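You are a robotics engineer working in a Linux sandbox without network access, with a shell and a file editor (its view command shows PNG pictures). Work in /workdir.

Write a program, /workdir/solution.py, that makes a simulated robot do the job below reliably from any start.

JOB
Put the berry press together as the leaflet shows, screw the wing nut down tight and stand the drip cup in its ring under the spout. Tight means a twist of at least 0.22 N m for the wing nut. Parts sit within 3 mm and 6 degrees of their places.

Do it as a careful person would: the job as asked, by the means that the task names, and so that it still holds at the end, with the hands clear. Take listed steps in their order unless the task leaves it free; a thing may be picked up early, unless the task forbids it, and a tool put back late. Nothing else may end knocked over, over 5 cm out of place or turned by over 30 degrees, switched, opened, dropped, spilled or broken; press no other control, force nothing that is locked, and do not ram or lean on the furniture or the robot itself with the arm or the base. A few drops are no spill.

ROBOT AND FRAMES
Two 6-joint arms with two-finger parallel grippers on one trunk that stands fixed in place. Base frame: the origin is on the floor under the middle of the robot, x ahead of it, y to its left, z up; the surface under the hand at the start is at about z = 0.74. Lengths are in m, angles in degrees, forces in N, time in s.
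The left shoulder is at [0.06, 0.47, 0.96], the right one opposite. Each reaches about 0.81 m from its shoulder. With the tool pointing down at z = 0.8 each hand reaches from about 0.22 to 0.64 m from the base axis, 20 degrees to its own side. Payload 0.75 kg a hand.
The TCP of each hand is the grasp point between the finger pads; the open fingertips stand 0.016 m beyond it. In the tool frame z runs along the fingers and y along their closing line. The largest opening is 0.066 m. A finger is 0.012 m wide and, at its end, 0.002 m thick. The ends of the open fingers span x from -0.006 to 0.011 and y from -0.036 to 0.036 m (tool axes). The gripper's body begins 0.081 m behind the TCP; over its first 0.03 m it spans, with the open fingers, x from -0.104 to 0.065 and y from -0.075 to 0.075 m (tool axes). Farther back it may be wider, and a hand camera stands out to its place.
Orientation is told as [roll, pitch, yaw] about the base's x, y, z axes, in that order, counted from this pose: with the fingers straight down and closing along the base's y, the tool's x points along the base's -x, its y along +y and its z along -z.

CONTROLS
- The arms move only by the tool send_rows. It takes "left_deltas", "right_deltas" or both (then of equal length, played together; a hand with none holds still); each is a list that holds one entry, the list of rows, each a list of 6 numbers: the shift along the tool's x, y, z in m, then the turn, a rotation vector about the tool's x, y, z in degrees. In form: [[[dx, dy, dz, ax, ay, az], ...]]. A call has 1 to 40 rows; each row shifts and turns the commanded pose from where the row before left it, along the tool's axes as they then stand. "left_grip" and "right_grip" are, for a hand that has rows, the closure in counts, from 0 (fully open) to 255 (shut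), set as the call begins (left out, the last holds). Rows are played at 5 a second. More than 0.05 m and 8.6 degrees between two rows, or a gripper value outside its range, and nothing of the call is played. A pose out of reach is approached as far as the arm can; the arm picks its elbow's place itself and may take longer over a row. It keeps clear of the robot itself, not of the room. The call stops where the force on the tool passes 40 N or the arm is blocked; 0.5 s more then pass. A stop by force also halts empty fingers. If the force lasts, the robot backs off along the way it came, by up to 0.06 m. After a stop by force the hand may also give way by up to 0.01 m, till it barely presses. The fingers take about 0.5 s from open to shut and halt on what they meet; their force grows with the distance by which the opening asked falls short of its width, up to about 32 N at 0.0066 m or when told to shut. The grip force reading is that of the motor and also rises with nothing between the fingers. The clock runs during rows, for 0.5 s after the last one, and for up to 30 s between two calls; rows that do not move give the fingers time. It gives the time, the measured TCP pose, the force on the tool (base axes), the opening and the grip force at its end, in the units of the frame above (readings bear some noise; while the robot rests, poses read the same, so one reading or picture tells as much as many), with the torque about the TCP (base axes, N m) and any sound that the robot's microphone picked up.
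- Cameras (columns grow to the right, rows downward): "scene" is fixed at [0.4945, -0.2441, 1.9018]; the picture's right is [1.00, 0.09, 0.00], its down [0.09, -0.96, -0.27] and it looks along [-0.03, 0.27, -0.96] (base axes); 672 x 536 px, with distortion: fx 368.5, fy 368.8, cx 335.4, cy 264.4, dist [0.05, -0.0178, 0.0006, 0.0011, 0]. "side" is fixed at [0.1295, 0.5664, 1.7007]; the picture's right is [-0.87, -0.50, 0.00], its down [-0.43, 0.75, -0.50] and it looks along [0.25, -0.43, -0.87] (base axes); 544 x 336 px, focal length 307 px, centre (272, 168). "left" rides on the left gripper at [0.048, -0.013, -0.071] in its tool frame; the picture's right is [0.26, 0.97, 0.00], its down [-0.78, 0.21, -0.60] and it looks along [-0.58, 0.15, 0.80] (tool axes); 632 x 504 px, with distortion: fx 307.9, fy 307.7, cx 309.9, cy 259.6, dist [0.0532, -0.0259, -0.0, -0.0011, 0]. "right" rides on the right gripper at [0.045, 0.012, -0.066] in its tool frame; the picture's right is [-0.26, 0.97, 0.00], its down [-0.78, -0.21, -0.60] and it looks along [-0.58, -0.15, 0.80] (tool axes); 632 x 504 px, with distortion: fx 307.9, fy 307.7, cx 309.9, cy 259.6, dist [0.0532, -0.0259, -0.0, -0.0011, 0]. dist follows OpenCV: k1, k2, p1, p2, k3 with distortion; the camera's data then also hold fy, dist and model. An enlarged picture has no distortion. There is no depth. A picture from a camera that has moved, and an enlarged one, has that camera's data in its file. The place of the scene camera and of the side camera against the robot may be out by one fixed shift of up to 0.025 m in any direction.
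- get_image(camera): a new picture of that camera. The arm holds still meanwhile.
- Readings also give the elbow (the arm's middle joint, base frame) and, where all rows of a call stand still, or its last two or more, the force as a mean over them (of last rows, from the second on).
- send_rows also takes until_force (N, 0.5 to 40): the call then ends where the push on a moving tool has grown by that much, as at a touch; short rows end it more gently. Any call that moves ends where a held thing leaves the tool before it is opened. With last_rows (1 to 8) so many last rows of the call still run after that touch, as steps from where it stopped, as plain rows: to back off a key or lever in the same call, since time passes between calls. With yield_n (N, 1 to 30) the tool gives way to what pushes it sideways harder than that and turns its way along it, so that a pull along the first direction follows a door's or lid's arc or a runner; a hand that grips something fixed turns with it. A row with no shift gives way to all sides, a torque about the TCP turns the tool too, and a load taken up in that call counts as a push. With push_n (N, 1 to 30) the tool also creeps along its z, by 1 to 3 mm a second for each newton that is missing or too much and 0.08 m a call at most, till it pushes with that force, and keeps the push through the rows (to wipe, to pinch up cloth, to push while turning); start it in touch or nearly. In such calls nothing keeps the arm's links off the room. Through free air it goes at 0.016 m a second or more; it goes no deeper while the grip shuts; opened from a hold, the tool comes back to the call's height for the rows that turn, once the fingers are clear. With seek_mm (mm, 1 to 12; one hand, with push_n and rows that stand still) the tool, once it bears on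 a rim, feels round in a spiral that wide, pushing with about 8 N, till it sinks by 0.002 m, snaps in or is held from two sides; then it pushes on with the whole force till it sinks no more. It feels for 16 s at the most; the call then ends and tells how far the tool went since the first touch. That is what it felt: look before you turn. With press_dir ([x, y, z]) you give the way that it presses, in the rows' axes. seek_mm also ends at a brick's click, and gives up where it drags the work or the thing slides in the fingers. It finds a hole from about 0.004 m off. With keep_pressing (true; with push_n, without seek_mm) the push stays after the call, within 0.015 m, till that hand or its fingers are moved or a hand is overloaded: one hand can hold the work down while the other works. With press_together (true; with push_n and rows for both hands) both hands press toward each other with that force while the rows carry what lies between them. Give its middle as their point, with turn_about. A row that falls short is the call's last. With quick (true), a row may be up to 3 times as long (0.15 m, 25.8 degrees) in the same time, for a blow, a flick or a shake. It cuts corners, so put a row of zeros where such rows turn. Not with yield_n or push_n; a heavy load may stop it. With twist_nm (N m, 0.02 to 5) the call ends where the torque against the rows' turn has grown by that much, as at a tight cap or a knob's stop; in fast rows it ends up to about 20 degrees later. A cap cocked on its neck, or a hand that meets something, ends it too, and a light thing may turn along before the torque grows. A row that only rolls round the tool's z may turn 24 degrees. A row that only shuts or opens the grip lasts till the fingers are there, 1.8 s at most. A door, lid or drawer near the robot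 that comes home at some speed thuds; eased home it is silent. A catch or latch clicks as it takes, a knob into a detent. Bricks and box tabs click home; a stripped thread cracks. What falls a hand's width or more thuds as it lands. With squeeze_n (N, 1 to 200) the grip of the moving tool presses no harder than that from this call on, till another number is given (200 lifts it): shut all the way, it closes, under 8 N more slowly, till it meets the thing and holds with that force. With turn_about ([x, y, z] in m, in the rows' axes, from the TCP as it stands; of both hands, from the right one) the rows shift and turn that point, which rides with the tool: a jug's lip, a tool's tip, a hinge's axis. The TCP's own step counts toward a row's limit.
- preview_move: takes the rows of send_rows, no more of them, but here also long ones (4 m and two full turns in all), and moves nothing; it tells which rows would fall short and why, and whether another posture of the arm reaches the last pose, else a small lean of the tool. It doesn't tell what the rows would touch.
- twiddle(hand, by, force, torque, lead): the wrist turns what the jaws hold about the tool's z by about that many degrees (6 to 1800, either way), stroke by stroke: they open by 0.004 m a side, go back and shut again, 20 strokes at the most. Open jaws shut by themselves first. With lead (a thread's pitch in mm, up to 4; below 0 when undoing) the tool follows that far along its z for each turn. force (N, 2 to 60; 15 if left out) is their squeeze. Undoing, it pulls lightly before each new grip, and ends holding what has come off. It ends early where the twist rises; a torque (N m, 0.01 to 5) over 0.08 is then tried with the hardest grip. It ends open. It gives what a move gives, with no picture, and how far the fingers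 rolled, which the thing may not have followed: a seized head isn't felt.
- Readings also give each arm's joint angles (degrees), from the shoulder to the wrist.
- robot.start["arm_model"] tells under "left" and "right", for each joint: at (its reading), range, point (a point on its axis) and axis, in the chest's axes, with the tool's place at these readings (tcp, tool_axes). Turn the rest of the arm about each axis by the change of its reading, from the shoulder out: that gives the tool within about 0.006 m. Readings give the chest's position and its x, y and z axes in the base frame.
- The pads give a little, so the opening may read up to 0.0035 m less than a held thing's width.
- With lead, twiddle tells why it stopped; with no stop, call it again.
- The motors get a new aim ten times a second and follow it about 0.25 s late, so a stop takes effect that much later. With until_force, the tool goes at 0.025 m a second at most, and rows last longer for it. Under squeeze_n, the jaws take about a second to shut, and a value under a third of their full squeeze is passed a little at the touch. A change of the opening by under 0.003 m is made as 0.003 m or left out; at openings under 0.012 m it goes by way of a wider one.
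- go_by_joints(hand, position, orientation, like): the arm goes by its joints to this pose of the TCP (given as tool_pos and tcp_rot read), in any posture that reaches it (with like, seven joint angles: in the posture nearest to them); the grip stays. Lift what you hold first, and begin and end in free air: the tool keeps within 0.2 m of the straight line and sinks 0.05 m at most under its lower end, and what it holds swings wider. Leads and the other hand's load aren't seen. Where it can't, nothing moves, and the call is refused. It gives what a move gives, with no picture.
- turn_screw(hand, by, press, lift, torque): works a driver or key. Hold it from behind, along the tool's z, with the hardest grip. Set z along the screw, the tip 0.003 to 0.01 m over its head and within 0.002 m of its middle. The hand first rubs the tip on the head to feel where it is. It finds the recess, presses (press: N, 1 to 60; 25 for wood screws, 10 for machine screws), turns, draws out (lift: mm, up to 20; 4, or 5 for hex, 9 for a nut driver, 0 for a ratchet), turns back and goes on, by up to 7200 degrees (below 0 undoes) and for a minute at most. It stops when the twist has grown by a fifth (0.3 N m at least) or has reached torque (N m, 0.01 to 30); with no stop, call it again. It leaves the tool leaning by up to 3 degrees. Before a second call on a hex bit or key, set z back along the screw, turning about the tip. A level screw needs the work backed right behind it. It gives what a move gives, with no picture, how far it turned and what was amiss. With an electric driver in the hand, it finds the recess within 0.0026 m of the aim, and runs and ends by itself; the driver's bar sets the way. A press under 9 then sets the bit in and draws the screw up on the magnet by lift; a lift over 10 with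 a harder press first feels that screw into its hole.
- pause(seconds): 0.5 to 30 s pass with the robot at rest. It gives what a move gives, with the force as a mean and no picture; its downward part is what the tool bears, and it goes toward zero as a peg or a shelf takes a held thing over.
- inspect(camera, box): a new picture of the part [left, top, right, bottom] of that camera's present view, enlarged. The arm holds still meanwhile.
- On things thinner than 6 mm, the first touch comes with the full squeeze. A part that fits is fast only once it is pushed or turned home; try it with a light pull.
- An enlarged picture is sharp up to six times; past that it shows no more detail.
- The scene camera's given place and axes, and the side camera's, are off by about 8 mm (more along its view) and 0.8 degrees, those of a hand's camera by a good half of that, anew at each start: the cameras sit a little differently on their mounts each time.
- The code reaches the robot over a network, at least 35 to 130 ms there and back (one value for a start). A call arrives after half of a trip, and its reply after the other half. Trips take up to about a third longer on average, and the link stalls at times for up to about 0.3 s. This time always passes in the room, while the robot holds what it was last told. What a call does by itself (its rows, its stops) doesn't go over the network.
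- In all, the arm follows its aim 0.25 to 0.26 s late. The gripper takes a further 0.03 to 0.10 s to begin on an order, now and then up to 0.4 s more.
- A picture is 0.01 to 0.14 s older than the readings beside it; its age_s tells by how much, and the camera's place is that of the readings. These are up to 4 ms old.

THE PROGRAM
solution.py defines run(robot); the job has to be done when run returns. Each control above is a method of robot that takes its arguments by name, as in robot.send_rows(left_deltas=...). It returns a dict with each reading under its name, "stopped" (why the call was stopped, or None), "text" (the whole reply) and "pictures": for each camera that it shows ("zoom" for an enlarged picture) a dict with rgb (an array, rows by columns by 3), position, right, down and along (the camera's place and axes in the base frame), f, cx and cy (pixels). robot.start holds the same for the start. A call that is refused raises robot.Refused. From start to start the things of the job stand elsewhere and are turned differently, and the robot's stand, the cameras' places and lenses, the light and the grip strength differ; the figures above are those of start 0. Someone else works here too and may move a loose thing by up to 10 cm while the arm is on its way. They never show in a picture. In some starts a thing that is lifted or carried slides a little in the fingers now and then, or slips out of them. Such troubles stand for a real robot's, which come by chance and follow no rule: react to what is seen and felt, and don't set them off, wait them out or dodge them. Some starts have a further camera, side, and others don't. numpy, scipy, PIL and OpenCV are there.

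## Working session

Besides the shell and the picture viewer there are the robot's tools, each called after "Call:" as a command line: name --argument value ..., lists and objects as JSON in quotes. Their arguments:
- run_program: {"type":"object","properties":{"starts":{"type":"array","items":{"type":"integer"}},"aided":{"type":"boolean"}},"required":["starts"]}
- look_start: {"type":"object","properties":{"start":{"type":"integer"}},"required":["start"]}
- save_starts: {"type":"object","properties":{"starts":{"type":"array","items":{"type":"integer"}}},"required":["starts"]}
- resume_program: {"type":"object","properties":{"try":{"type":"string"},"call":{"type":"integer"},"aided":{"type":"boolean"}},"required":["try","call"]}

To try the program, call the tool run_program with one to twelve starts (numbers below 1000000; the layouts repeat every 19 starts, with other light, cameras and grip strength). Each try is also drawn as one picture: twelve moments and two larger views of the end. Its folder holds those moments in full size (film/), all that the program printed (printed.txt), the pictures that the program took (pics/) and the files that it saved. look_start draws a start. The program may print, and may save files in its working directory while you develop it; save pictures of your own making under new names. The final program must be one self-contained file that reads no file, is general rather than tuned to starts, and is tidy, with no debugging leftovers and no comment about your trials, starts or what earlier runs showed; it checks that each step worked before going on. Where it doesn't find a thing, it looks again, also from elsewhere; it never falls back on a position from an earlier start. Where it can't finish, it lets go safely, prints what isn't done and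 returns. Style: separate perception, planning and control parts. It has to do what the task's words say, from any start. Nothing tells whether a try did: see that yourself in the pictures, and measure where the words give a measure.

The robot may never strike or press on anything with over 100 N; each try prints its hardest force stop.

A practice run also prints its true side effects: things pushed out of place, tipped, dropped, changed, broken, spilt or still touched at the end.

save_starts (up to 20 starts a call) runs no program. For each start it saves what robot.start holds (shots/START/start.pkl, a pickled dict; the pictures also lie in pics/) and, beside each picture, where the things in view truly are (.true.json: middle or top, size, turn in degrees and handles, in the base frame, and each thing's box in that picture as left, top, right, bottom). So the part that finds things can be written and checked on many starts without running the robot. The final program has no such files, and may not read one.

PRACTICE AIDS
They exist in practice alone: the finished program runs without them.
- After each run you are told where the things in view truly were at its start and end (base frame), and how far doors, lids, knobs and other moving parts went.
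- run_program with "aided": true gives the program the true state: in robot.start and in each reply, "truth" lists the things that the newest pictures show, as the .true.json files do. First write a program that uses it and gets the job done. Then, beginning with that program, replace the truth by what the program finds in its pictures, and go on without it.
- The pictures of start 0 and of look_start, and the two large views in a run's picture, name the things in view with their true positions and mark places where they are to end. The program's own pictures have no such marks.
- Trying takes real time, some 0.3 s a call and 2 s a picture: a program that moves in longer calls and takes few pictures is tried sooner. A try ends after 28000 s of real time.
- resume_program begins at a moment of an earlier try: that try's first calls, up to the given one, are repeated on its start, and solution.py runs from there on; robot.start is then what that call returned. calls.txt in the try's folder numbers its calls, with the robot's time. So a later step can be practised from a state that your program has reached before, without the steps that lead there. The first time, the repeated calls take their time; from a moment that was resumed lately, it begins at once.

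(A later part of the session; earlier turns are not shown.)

View /tmp/v.jpg

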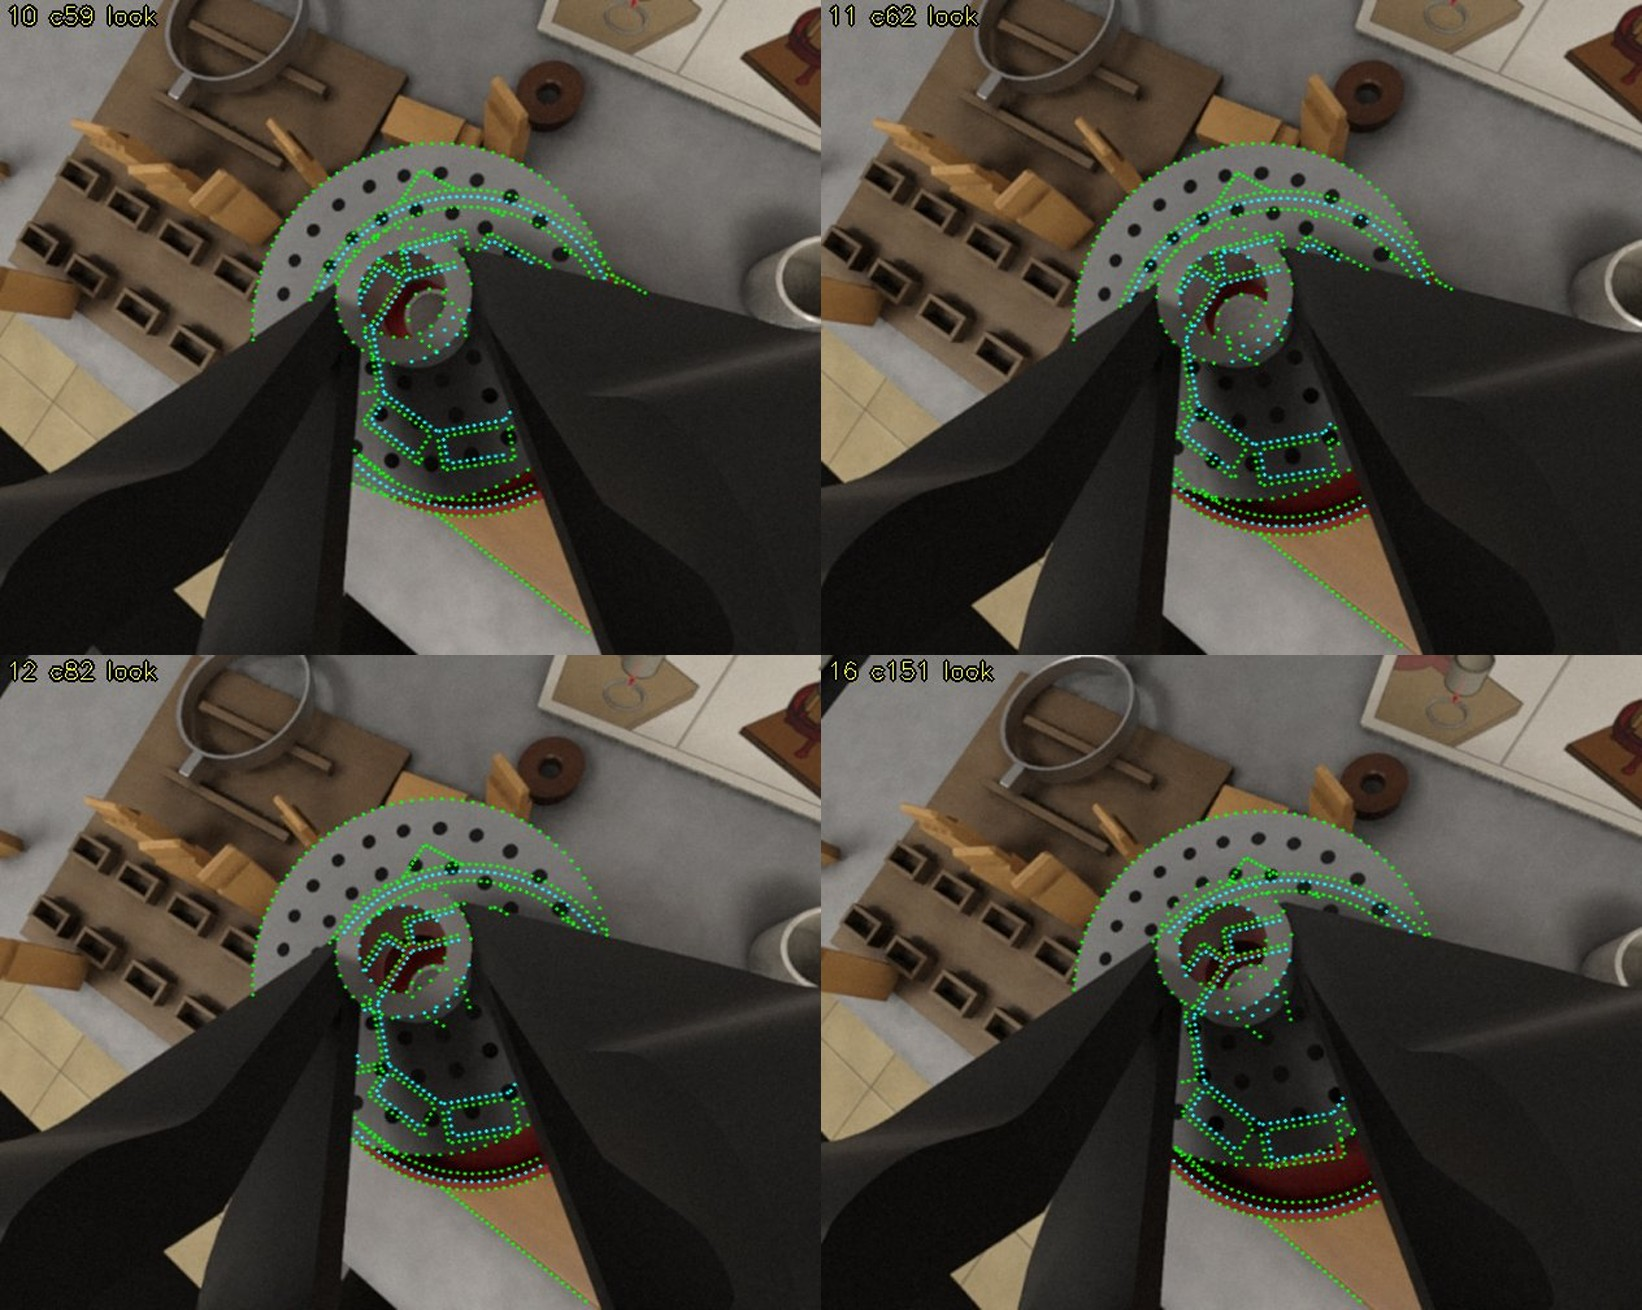

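```bash
cd /workdir; wc -l src/*; cat src/60_job*
```

```text
    35 src/00_head.py
   263 src/10_geometry.py
    78 src/15_kinematics.py
   144 src/20_models.py
   372 src/30_vision.py
    28 src/32_mosaic.py
    46 src/35_calibration.py
   120 src/36_world.py
   140 src/37_detect.py
   210 src/38_eyes.py
    61 src/40_goals.py
   514 src/42_planner.py
   215 src/50_arm.py
   465 src/60_job.py
  2691 total
# ======================================================================================
# Control: the steps of the job
# ======================================================================================

PARKED = {"left": np.array([35, -30, 75, 0, 100, 0]) * DEG, "right": np.array([-35, -30, 75, 0, 100, 0]) * DEG}

FINAL_TWIST = 0.40  # N m: well over the leaflet's 0.22, and too little to drag the press along

SEARCH_POINTS = np.array([(x, y, TABLE_Z) for x, y in ((0.3, 0.1), (0.3, 0.45), (0.55, 0.5), (0.58, 0.2))])

TRIAL_SPOTS = [radius * MM * np.array([math.cos(2.4 * k), math.sin(2.4 * k)])
               for k, radius in enumerate((0, 0, 1, 1, 1.2, 1.4, 0, 1.6, 1.8, 2, 1, 2.2, 2.4, 2.6, 1.5, 2.8, 3, 3.2))]


class Job:
    def __init__(self, robot):
        self.arms = {hand: Arm(robot, hand) for hand in HANDS}
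        self.eyes = Eyes(robot)
        self.world, self.planner, self.active = None, None, None
        self.goals, self.tight, self.troubles, self.searched = [], False, [], {}

    def travel(self, arm, q):
        """Moves an arm through free air, once the other is out of the way."""
        if self.active is not arm:
            self.park()
        self.active = arm
        if np.isnan(q).any():
            raise Trouble(f"the {arm.name} arm cannot reach")
        arm.follow(self.planner.route(arm, q))

    def park(self):
        """Takes the working arm out of the way and out of the scene camera's view."""
        arm = self.active
        if arm is not None:
            if not arm.has_part():
                arm.held, end = None, self.planner.way_out(arm)
                if end is not None:
                    arm.through([end], free=False)
            arm.follow(self.planner.route(arm, PARKED[arm.name]))
            arm.anchor()
        self.active = None

    def prepare(self):
        """Clears the view, surveys the table and measures the errors of both arms."""
        if self.world is None:
            for arm in self.arms.values():
                arm.follow([arm.q - np.array([0, 8, 0, 0, 0, 0]) * DEG, PARKED[arm.name]])
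            self.eyes.survey()
            self.world = self.eyes.world
            self.planner = Planner(self.world, {hand: arm.kin for hand, arm in self.arms.items()})
        for arm in self.arms.values():
            arm.calibration = self.world.calibration
            self.calibrate(arm)
        for hand, arm in self.arms.items():
            arm.kin = self.planner.kinematics[hand] = arm.kin.with_limits(arm.offsets, arm.offsets)
        self.eyes.settle_survey()
        self.goals = [goal for step in leaflet_goals(self.world.press) for goal in self.planner.hardest_first(step)]
        return True

    def calibrate(self, arm):
        """Looks at the press from three different postures, and from more if it is hard to make out."""
        visited, good = [], 0
        for distances in ((0.30, 0.26, 0.28), (0.24, 0.33)):
            looks = []
            for distance in distances:
                visited.append(self.planner.new_vantage(arm, apply(self.world.press, DISH_FLOOR * Z), distance, visited))
                self.travel(arm, visited[-1])
                looks.append((self.eyes.hand_view(arm), copy.copy(arm)))
            self.eyes.learn_mount(arm, [view for view, _ in looks])
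            for view, then in looks:
                then.camera = arm.camera
                good += self.eyes.calibrate(then, view)
                log("offsets", arm.name, r1(arm.offsets, 1 / DEG), r1(then.q, 1 / DEG, 0))  #D
            if good >= 2:
                return
        raise Trouble(f"the {arm.name} hand's camera does not find the press")

    def approach(self, plan, parts):
        """Has a chain of holds planned for one of the parts, and goes over it with a hand near that part.

        Returns the chain, or None if there is none.
        """
        chain, planner = plan(parts), self.planner.stretched()
        for _ in range(4):
            if chain is None:
                break
            log("=====", describe(chain))  #D
            take = chain[0]
            arm, part, tool = self.arms[take.hand], take.site, take.tool(take.pose)
            self.travel(arm, planner.stand_off(arm, take))
            part.fresh = False
            self.eyes.see_part(arm, part, neighbours=True)
            chain = plan([part], [arm.name], tool) or plan(parts)
            if chain and (chain[0].hand, chain[0].site) == (arm.name, part):
                take = chain[0]
                near = shifted(take.tool(take.pose), 1.2 * APPROACH * take.room)
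                if (np.linalg.norm(step_between(tool, near)[3:]) > 25 * DEG
                        or planner.line_gap(arm, near, take.opening) < 2 * MM):
                    self.travel(arm, planner.stand_off(arm, take))
                log("chain", describe(chain))  #D
                return chain
        return None

    def reach(self, take):
        """Brings the fingers to just in front of a part, after a last look at it; returns the tool's pose on it."""
        arm, part = self.arms[take.hand], take.site
        relative = inverse(part.T) @ take.pose
        arm.set_opening(take.opening)
        arm.through([shifted(take.tool(take.pose), share * APPROACH * take.room) for share in (1.2, 1)], 20 * MM)
        self.eyes.see_part(arm, part)
        check_truth(self, part, "near")  #D
        tool = take.tool(part.T @ relative)
        arm.through([shifted(tool, distance * MM * take.room) for distance in (30, 18)])
        arm.through([shifted(tool, 6 * MM * take.room)])
        return tool

    def drag(self, hold):
        """Hooks a fingertip into a part and slides it along the table."""
        arm, part, shift = self.arms[hold.hand], hold.site, hold.lift[0]
        tool = self.reach(hold)
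        hooked = shifted(tool, -HOOK_DEPTH * Z)
        log("drag from", r1(arm.miss(tool, FINGERTIP)), r1(arm.force, 1), r1(arm.q, 1 / DEG), r1(hold.lift[0]))  #D
        arm.through([tool, hooked], 4 * MM, free=False)
        log("hooked", r1(arm.miss(tool, FINGERTIP)), r1(arm.force, 1))  #D
        snap("hooked", self.eyes.hand_view(arm), [])  #D
        arm.through([shifted(hooked, shift)], 5 * MM, free=False)
        log("dragged", r1(arm.miss(shifted(tool, shift), FINGERTIP)), r1(arm.force, 1))  #D
        snap("dragged", self.eyes.hand_view(arm), [])  #D
        arm.through([shifted(tool, shift + APPROACH * Z)], free=False)
        self.survey(part.kind)
        if any(np.linalg.norm(other.middle - part.middle) < 10 * MM for other in self.world.loose(part.kind)):
            raise Trouble(f"the {part.kind.name} has not followed the fingertips")

    def pick(self, take):
        """Takes up a part."""
        arm, part = self.arms[take.hand], take.site
        part.T = take.pose
        tool = self.reach(take)
        arm.through([tool], free=False)
        log("at part", r1(arm.pose[:3, :3].T @ arm.miss(tool, PAD)))  #D
        arm.close(take.width, 12 if part.kind is CUP else 200)
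        log("closed", r1([arm.opening, take.width]))  #D
        if not -4.5 * MM < arm.opening - take.width < 3 * MM:
            arm.set_opening(take.opening)
            arm.through([shifted(tool, APPROACH * take.room)], free=False)
            self.world.letdowns.append(part)
            raise Trouble(f"the fingers did not close on the {part.kind.name}")
        arm.held, arm.grasp, arm.pinch = part, pinched(part, inverse(part.T) @ arm.pose, take.grasp), take.width
        arm.through([shifted(tool, step) for step in take.lift], free=False)

    def sight(self, arm, put):
        """Looks at the held part and the press; returns the part's seat as it appears to this arm."""
        for _ in range(2):
            view = self.eyes.hand_view(arm)
            held = self.eyes.see_held(arm, view)
            press = self.eyes.see_press(arm, view) if put.site.in_press else None
            keep_look(self, arm, view, press)  #D
            if press is None:
                return put.pose
            if held and press.quality > 0.5:
                return press.T @ inverse(self.world.press) @ put.pose
            if held and press.seen < 0.05:
                return put.pose
        raise Trouble(f"the {arm.held.kind.name} and its place cannot be made out")

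    def hover(self, arm, put):
        """Carries the held part to the start of its approach; returns its seat as seen from there."""
        first = put.site.approach[0]
        self.travel(arm, arm.kin.solve(arm.holding_at(shifted(put.pose, first), 8 * MM)))
        arm.through([arm.holding_at(shifted(put.pose, first))])
        return self.sight(arm, put)

    def feel_in(self, arm, put, seat):
        """Tries spots round the seat, lightly, till the part passes the rim; returns the seat where it did."""
        entry = put.site.entry
        for k, aside in enumerate(TRIAL_SPOTS):
            spot = seat @ frame([*aside, 0])
            for height in (6, 3, 1) if k % 3 == 0 else (3, 1):
                arm.through([arm.holding_at(spot, entry + height * MM)])
            log("try", k, off(arm, seat))  #D
            if arm.lower(spot, max(entry - 11 * MM, -3 * MM)) < entry - min(6 * MM, 0.6 * entry):
                log("in", k, off(arm, seat))  #D
                return spot
            arm.through([arm.holding_at(spot, entry + (6 if k % 3 < 2 else 10) * MM)], 4 * MM, free=False)
            if k % 3 == 2:
                seat = self.sight(arm, put)
        raise Trouble(f"the {arm.held.kind.name} does not go in")

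    def insert(self, arm, put, seat):
        """Takes the held part from the start of its approach down onto its seat."""
        goal = put.site
        arm.through([arm.holding_at(shifted(seat, shift)) for shift in goal.approach[:-1]])
        arm.through([arm.holding_at(shifted(seat, goal.approach[-1]))])
        if arm.is_caught():
            raise Trouble(f"the {arm.name} hand is caught on the way to the {goal.kind.name}'s place")
        seat = self.sight(arm, put)
        checkpoint(self, goal.name, put=put, seat=seat)  #D
        if goal.in_press:
            seat = self.feel_in(arm, put, seat)
            for _ in range(3):
                if arm.height_over(seat) > 9 * MM:
                    arm.lower(seat, 4 * MM, 12 * MM)
        height = arm.lower(seat, -3 * MM if goal.in_press else -24 * MM)
        log("down", off(arm, seat))  #D
        if goal.in_press and height > np.clip(goal.entry - 10 * MM, 7 * MM, 18 * MM):
            raise Trouble(f"the {goal.kind.name} does not go all the way down")
        if height < -15 * MM:
            raise Trouble(f"nothing bears the {goal.kind.name} there")
        arm.through([arm.holding_at(seat, height - 1 * MM)], free=False)

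    def put(self, put, goal):
        """Leaves the held part where planned. If it has moved in the fingers, its way to the goal is planned anew."""
        arm = self.arms[put.hand]
        for _ in range(3):
            seat = self.hover(arm, put)
            slip = step_between(put.grasp @ frame(PAD), arm.grasp @ frame(PAD))
            log("slip", rs(slip))  #D
            if np.linalg.norm(slip[:3]) < 4 * MM and np.linalg.norm(slip[3:]) < 5 * DEG:
                break
            planned, put = put, self.planner.plan_held(arm, goal) or put
            log("anew", describe([put]))  #D
            if put is planned:
                break
        else:
            seat = self.hover(arm, put)
        try:
            self.insert(arm, put, seat)
        except Trouble:
            arm.through([arm.holding_at(shifted(seat, shift)) for shift in put.site.approach[::-1]], free=False)
            raise
        self.let_go(arm, put)

    def let_go(self, arm, put):
        part, goal, tool = arm.held, put.site, arm.aimed_pose
        part.T = put.pose if goal.in_press else self.world.rest(part.kind, arm.held_pose, 9 * Z)
        part.placed, part.fresh, arm.held, goal.part = goal.in_press, False, None, part
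        arm.set_opening(put.opening)
        arm.through([shifted(tool, APPROACH * put.room)], free=False)
        if goal.in_press and not self.eyes.sits(arm, part):
            self.inspect(arm, goal)

    def inspect(self, arm, goal):
        """Looks from elsewhere at a part that was not seen to sit. If it then turns up loose, its goal is open again."""
        part, visited = goal.part, [arm.q]
        for _ in range(2):
            visited.append(self.planner.new_vantage(arm, part.middle, 0.2, visited))
            self.travel(arm, visited[-1])
            if self.eyes.sits(arm, part):
                return
        log("DOUBT", goal.name)  #D
        part.placed = False
        self.survey()
        if sum(other.kind is part.kind for other in self.world.parts) == part.kind.count:
            goal.part = None
            raise Trouble(f"the {part.kind.name} has not stayed in its place")
        part.placed, goal.doubtful = True, True
        self.world.parts.append(part)

    def run_down(self, arm, crank, nut):
        """Cranks the nut down its thread till about a turn is left; returns its foot as it appears to this arm."""
        T = self.eyes.see_nut(arm, nut)
        angle = heading(T) + 90 * DEG
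        angle += math.pi * (np.dot([math.cos(angle), math.sin(angle), 0], crank.axes[:, 2]) < 0)
        for rise in (40, 22, 0):
            arm.through([crank.tool(T[:3, 3] + rise * MM * Z, angle)], free=rise > 0)
        for _ in range(9):
            turns = min((nut.T[2, 3] - self.world.press[2, 3] - STACK_TOP - 2.2 * MM) / PITCH, 1)
            if turns < 0.1:
                return T[:3, 3]
            shares = np.linspace(0, turns, math.ceil(36 * turns) + 1)[1:]
            arm.through([crank.tool(T[:3, 3] - share * PITCH * Z, angle - share * 2 * math.pi) for share in shares],
                        10 * MM, free=False)
            if turns < 1:
                return T[:3, 3] - turns * PITCH * Z
            T = self.eyes.see_nut(arm, nut)
            if abs(wrap(angle - 12 * DEG - heading(T), math.pi)) > 35 * DEG:
                raise Trouble("the wing nut has not followed the fingertips")
        raise Trouble("the wing nut does not go down its thread")

    def draw_tight(self, arm, crank, foot, friction):
        """Pushes the wing on in short steps, each from where the fingertips have got to, till the twist is high enough."""
        bias, swing = friction
        twist, spun, before = 0.0, 0.0, apply(arm.pose, FINGERTIP) - foot
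        for _ in range(110):
            lever_arm = apply(arm.pose, FINGERTIP) - foot
            angle, radius = math.atan2(lever_arm[1], lever_arm[0]), np.linalg.norm(lever_arm[:2])
            ahead = np.array([math.sin(angle), -math.cos(angle), 0])
            twist = radius * ((bias - arm.force) @ ahead - abs(swing @ ahead))
            spun, before = spun + (lever_arm - before) @ ahead / crank.RADIUS, lever_arm
            log("  draw", round(angle / DEG), round(spun / DEG), r1([radius, lever_arm[2]]), "twist", round(twist, 2), r1(arm.force, 1), r1(arm.miss(arm.aimed_pose, FINGERTIP)))  #D
            if twist > FINAL_TWIST:
                return
            if spun > 2.2 * 2 * math.pi or np.linalg.norm(arm.miss(arm.aimed_pose, FINGERTIP)) > 75 * MM:
                break
            stray = crank.tip(foot - Z * PITCH * min(spun / (2 * math.pi), 1), angle) - foot - lever_arm
            stride = 6.5 * MM if twist < 0.15 else (6.5 - 3.5 * abs(unit(swing) @ ahead)) * MM
            arm.through([shifted(arm.aimed_pose, stride * ahead + 0.5 * stray)], free=False)
        raise Trouble("the wing nut does not get tight")

    def tighten(self, nut):
        """Screws the nut down with the shut fingertips behind one of its wings."""
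        crank = self.planner.crank(nut.T[:3, 3])
        arm = self.arms[crank.hand]
        over = crank.tool(nut.T[:3, 3] + 40 * MM * Z, math.atan2(*(nut.T[:3, 3] - arm.kin.shoulder)[1::-1]))
        self.travel(arm, arm.kin.solve(over))
        arm.set_opening(0)
        friction = arm.friction()
        try:
            self.draw_tight(arm, crank, self.run_down(arm, crank, nut), friction)
        finally:
            eased = shifted(arm.pose, 4 * MM * unit(np.cross(Z, arm.pose[:3, 3] - nut.middle)))
            arm.through([eased], free=False)
            arm.through([shifted(eased, 40 * MM * Z), over], free=False)
        self.eyes.see_nut(arm, nut)
        if nut.T[2, 3] - self.world.press[2, 3] > STACK_TOP + 4 * MM:
            raise Trouble("the wing nut is stuck above the washer")
        self.tight = True
        self.survey()
        return True

    def next_goal(self, kind):
        return next(goal for goal in self.goals if goal.kind is kind and goal.part is None)

    def carry(self, parts, planner, away=()):
        """Takes one of the parts one stage on its way; tells whether there was a way."""
        goal = self.next_goal(parts[0].kind)
        chain = self.approach(functools.partial(planner.plan, goal, away=away), parts)
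        if chain:
            self.pick(chain[0])
            self.put(chain[1], goal)
        return bool(chain)

    def pull(self, parts):
        """Drags one of the parts into reach; tells whether there was a way."""
        chain = self.approach(self.planner.drag, parts)
        if chain:
            self.drag(chain[0])
        return bool(chain)

    def fetch(self, parts, away=()):
        """Moves one of the parts on; tells whether there was a way. For a far one the arm stretches, or drags it."""
        means = [lambda: self.carry(parts, self.planner.stretched(), away), lambda: self.pull(parts)]
        if len(self.troubles) % 2:
            means.reverse()
        return self.carry(parts, self.planner, away) or any(attempt() for attempt in means)

    def make_room(self, parts, goal):
        """Carries off a part that may be in the way; tells whether there was one."""
        others, points = self.planner.in_the_way(parts, goal)
        return any(self.carry([other], self.planner, points) for other in others[:4])

    def find(self, kind):
        """The loose parts of a kind. If none is known, looks again from above and then with the hands' cameras."""
        if not self.world.loose(kind):
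            self.survey(kind)
        for arm, point in itertools.product(self.arms.values(), SEARCH_POINTS):
            if self.world.loose(kind):
                break
            with contextlib.suppress(Trouble):
                side, visited = np.sign(arm.kin.shoulder[1]), self.searched.setdefault((arm.name, *point), [])
                visited.append(self.planner.new_vantage(arm, point * [1, side, 1], 0.3, visited))
                self.travel(arm, visited[-1])
                arm.set_opening(FULL_OPENING)
                self.eyes.search(arm, kind)
        if not self.world.loose(kind):
            raise Missing(f"no {kind.name} is to be found")
        return self.world.loose(kind)

    def advance(self, goal):
        """Makes one move toward a goal; tells whether it is met."""
        if goal.part is None:
            parts = self.find(goal.kind)
            if not (self.fetch(parts) or self.make_room(parts, goal)):
                raise Missing(f"no {goal.kind.name} can be brought to its place")
        return goal.part is not None

    def look_ahead(self):
        """Gets a part out from behind the press while it can still be reached; tells whether all is done that can be."""
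        return not any(self.fetch([part], [self.world.press[:3, 3]]) for part in self.planner.shadowed(self.goals))

    def recover(self, direct):
        """Gets back to a known state: a held part is built in, or else put down and the table looked over again."""
        arm = self.active
        if arm is not None and arm.has_part():
            goal = self.next_goal(arm.held.kind)
            put = self.planner.plan_held(arm, goal, direct and goal is next(g for g in self.goals if g.part is None))
            if put is None:
                raise Trouble(f"there is no place for the {goal.kind.name}")
            self.put(put, goal)
            if put.site is goal:
                return
        if self.world is not None:
            self.survey()

    def survey(self, wanted=None):
        """Clears the view and looks the table over again."""
        self.park()
        before = self.world.press
        self.eyes.survey(wanted)
        for goal in self.goals:
            goal.seat = self.world.press @ inverse(before) @ goal.seat

    def persist(self, name, step, tries):
        """Repeats a step till it tells that it is done, and recovers from trouble on the way."""
        self.troubles, upset = [], False
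        for _ in range(tries):
            try:
                if upset:
                    self.recover(direct=len(self.troubles) % 2)
                upset = False
                if step():
                    return
            except (Trouble, np.linalg.LinAlgError) as trouble:
                print(f"{name}: {trouble}")
                log("TROUBLE", name, trouble)  #D
                self.troubles, upset = self.troubles + [trouble], True
                if sum(isinstance(earlier, Missing) for earlier in self.troubles) == 3:
                    break
        raise Trouble(f"{name} did not work out")

    def assemble(self):
        self.persist("looking round", self.prepare, 3)
        checkpoint(self, "ready")  #D
        with contextlib.suppress(Trouble):
            self.persist("looking ahead", self.look_ahead, 8)
        for goal in self.goals:
            log("#####", goal.name)  #D
            self.persist(goal.name, functools.partial(self.advance, goal), 20)
            if goal.kind is NUT:
                checkpoint(self, "nut on")  #D
                with contextlib.suppress(Trouble):
                    self.persist("tightening", functools.partial(self.tighten, goal.part), 5)

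    def finish(self):
        """Sets down what a hand still holds, takes the hands clear and tells what is not done."""
        for _ in range(2):
            with contextlib.suppress(Trouble):
                if self.active is not None and self.active.has_part():
                    self.recover(direct=False)
        with contextlib.suppress(Trouble):
            self.park()
        undone = [goal.name for goal in self.goals if goal.part is None] if self.goals else ["all steps"]
        undone += ["tightening the wing nut"] * (not self.tight)
        unsure = [goal.name for goal in self.goals if goal.doubtful]
        print("Not done: " + ", ".join(undone) if undone else "The press is together, the nut is tight, the cup is in its ring.")
        if unsure:
            print("Built in, but not seen to sit: " + ", ".join(unsure))


def pinched(part, touch, planned):
    """The tool's pose in a part's frame once the fingers have squared and centred the part between them."""
    if part.kind.fold:
        touch = turned_about(touch, apply(touch, PAD), turn_vector(turn_between(touch[:3, 1], planned[:3, 1])))
    across = touch[:3, 1]
    return shifted(touch, across * (across @ (apply(planned, PAD) - apply(touch, PAD))))


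def run(robot):
    job = Job(robot)
    try:
        job.assemble()
    except Trouble as trouble:
        print(f"Giving up: {trouble}")
    finally:
        job.finish()
```

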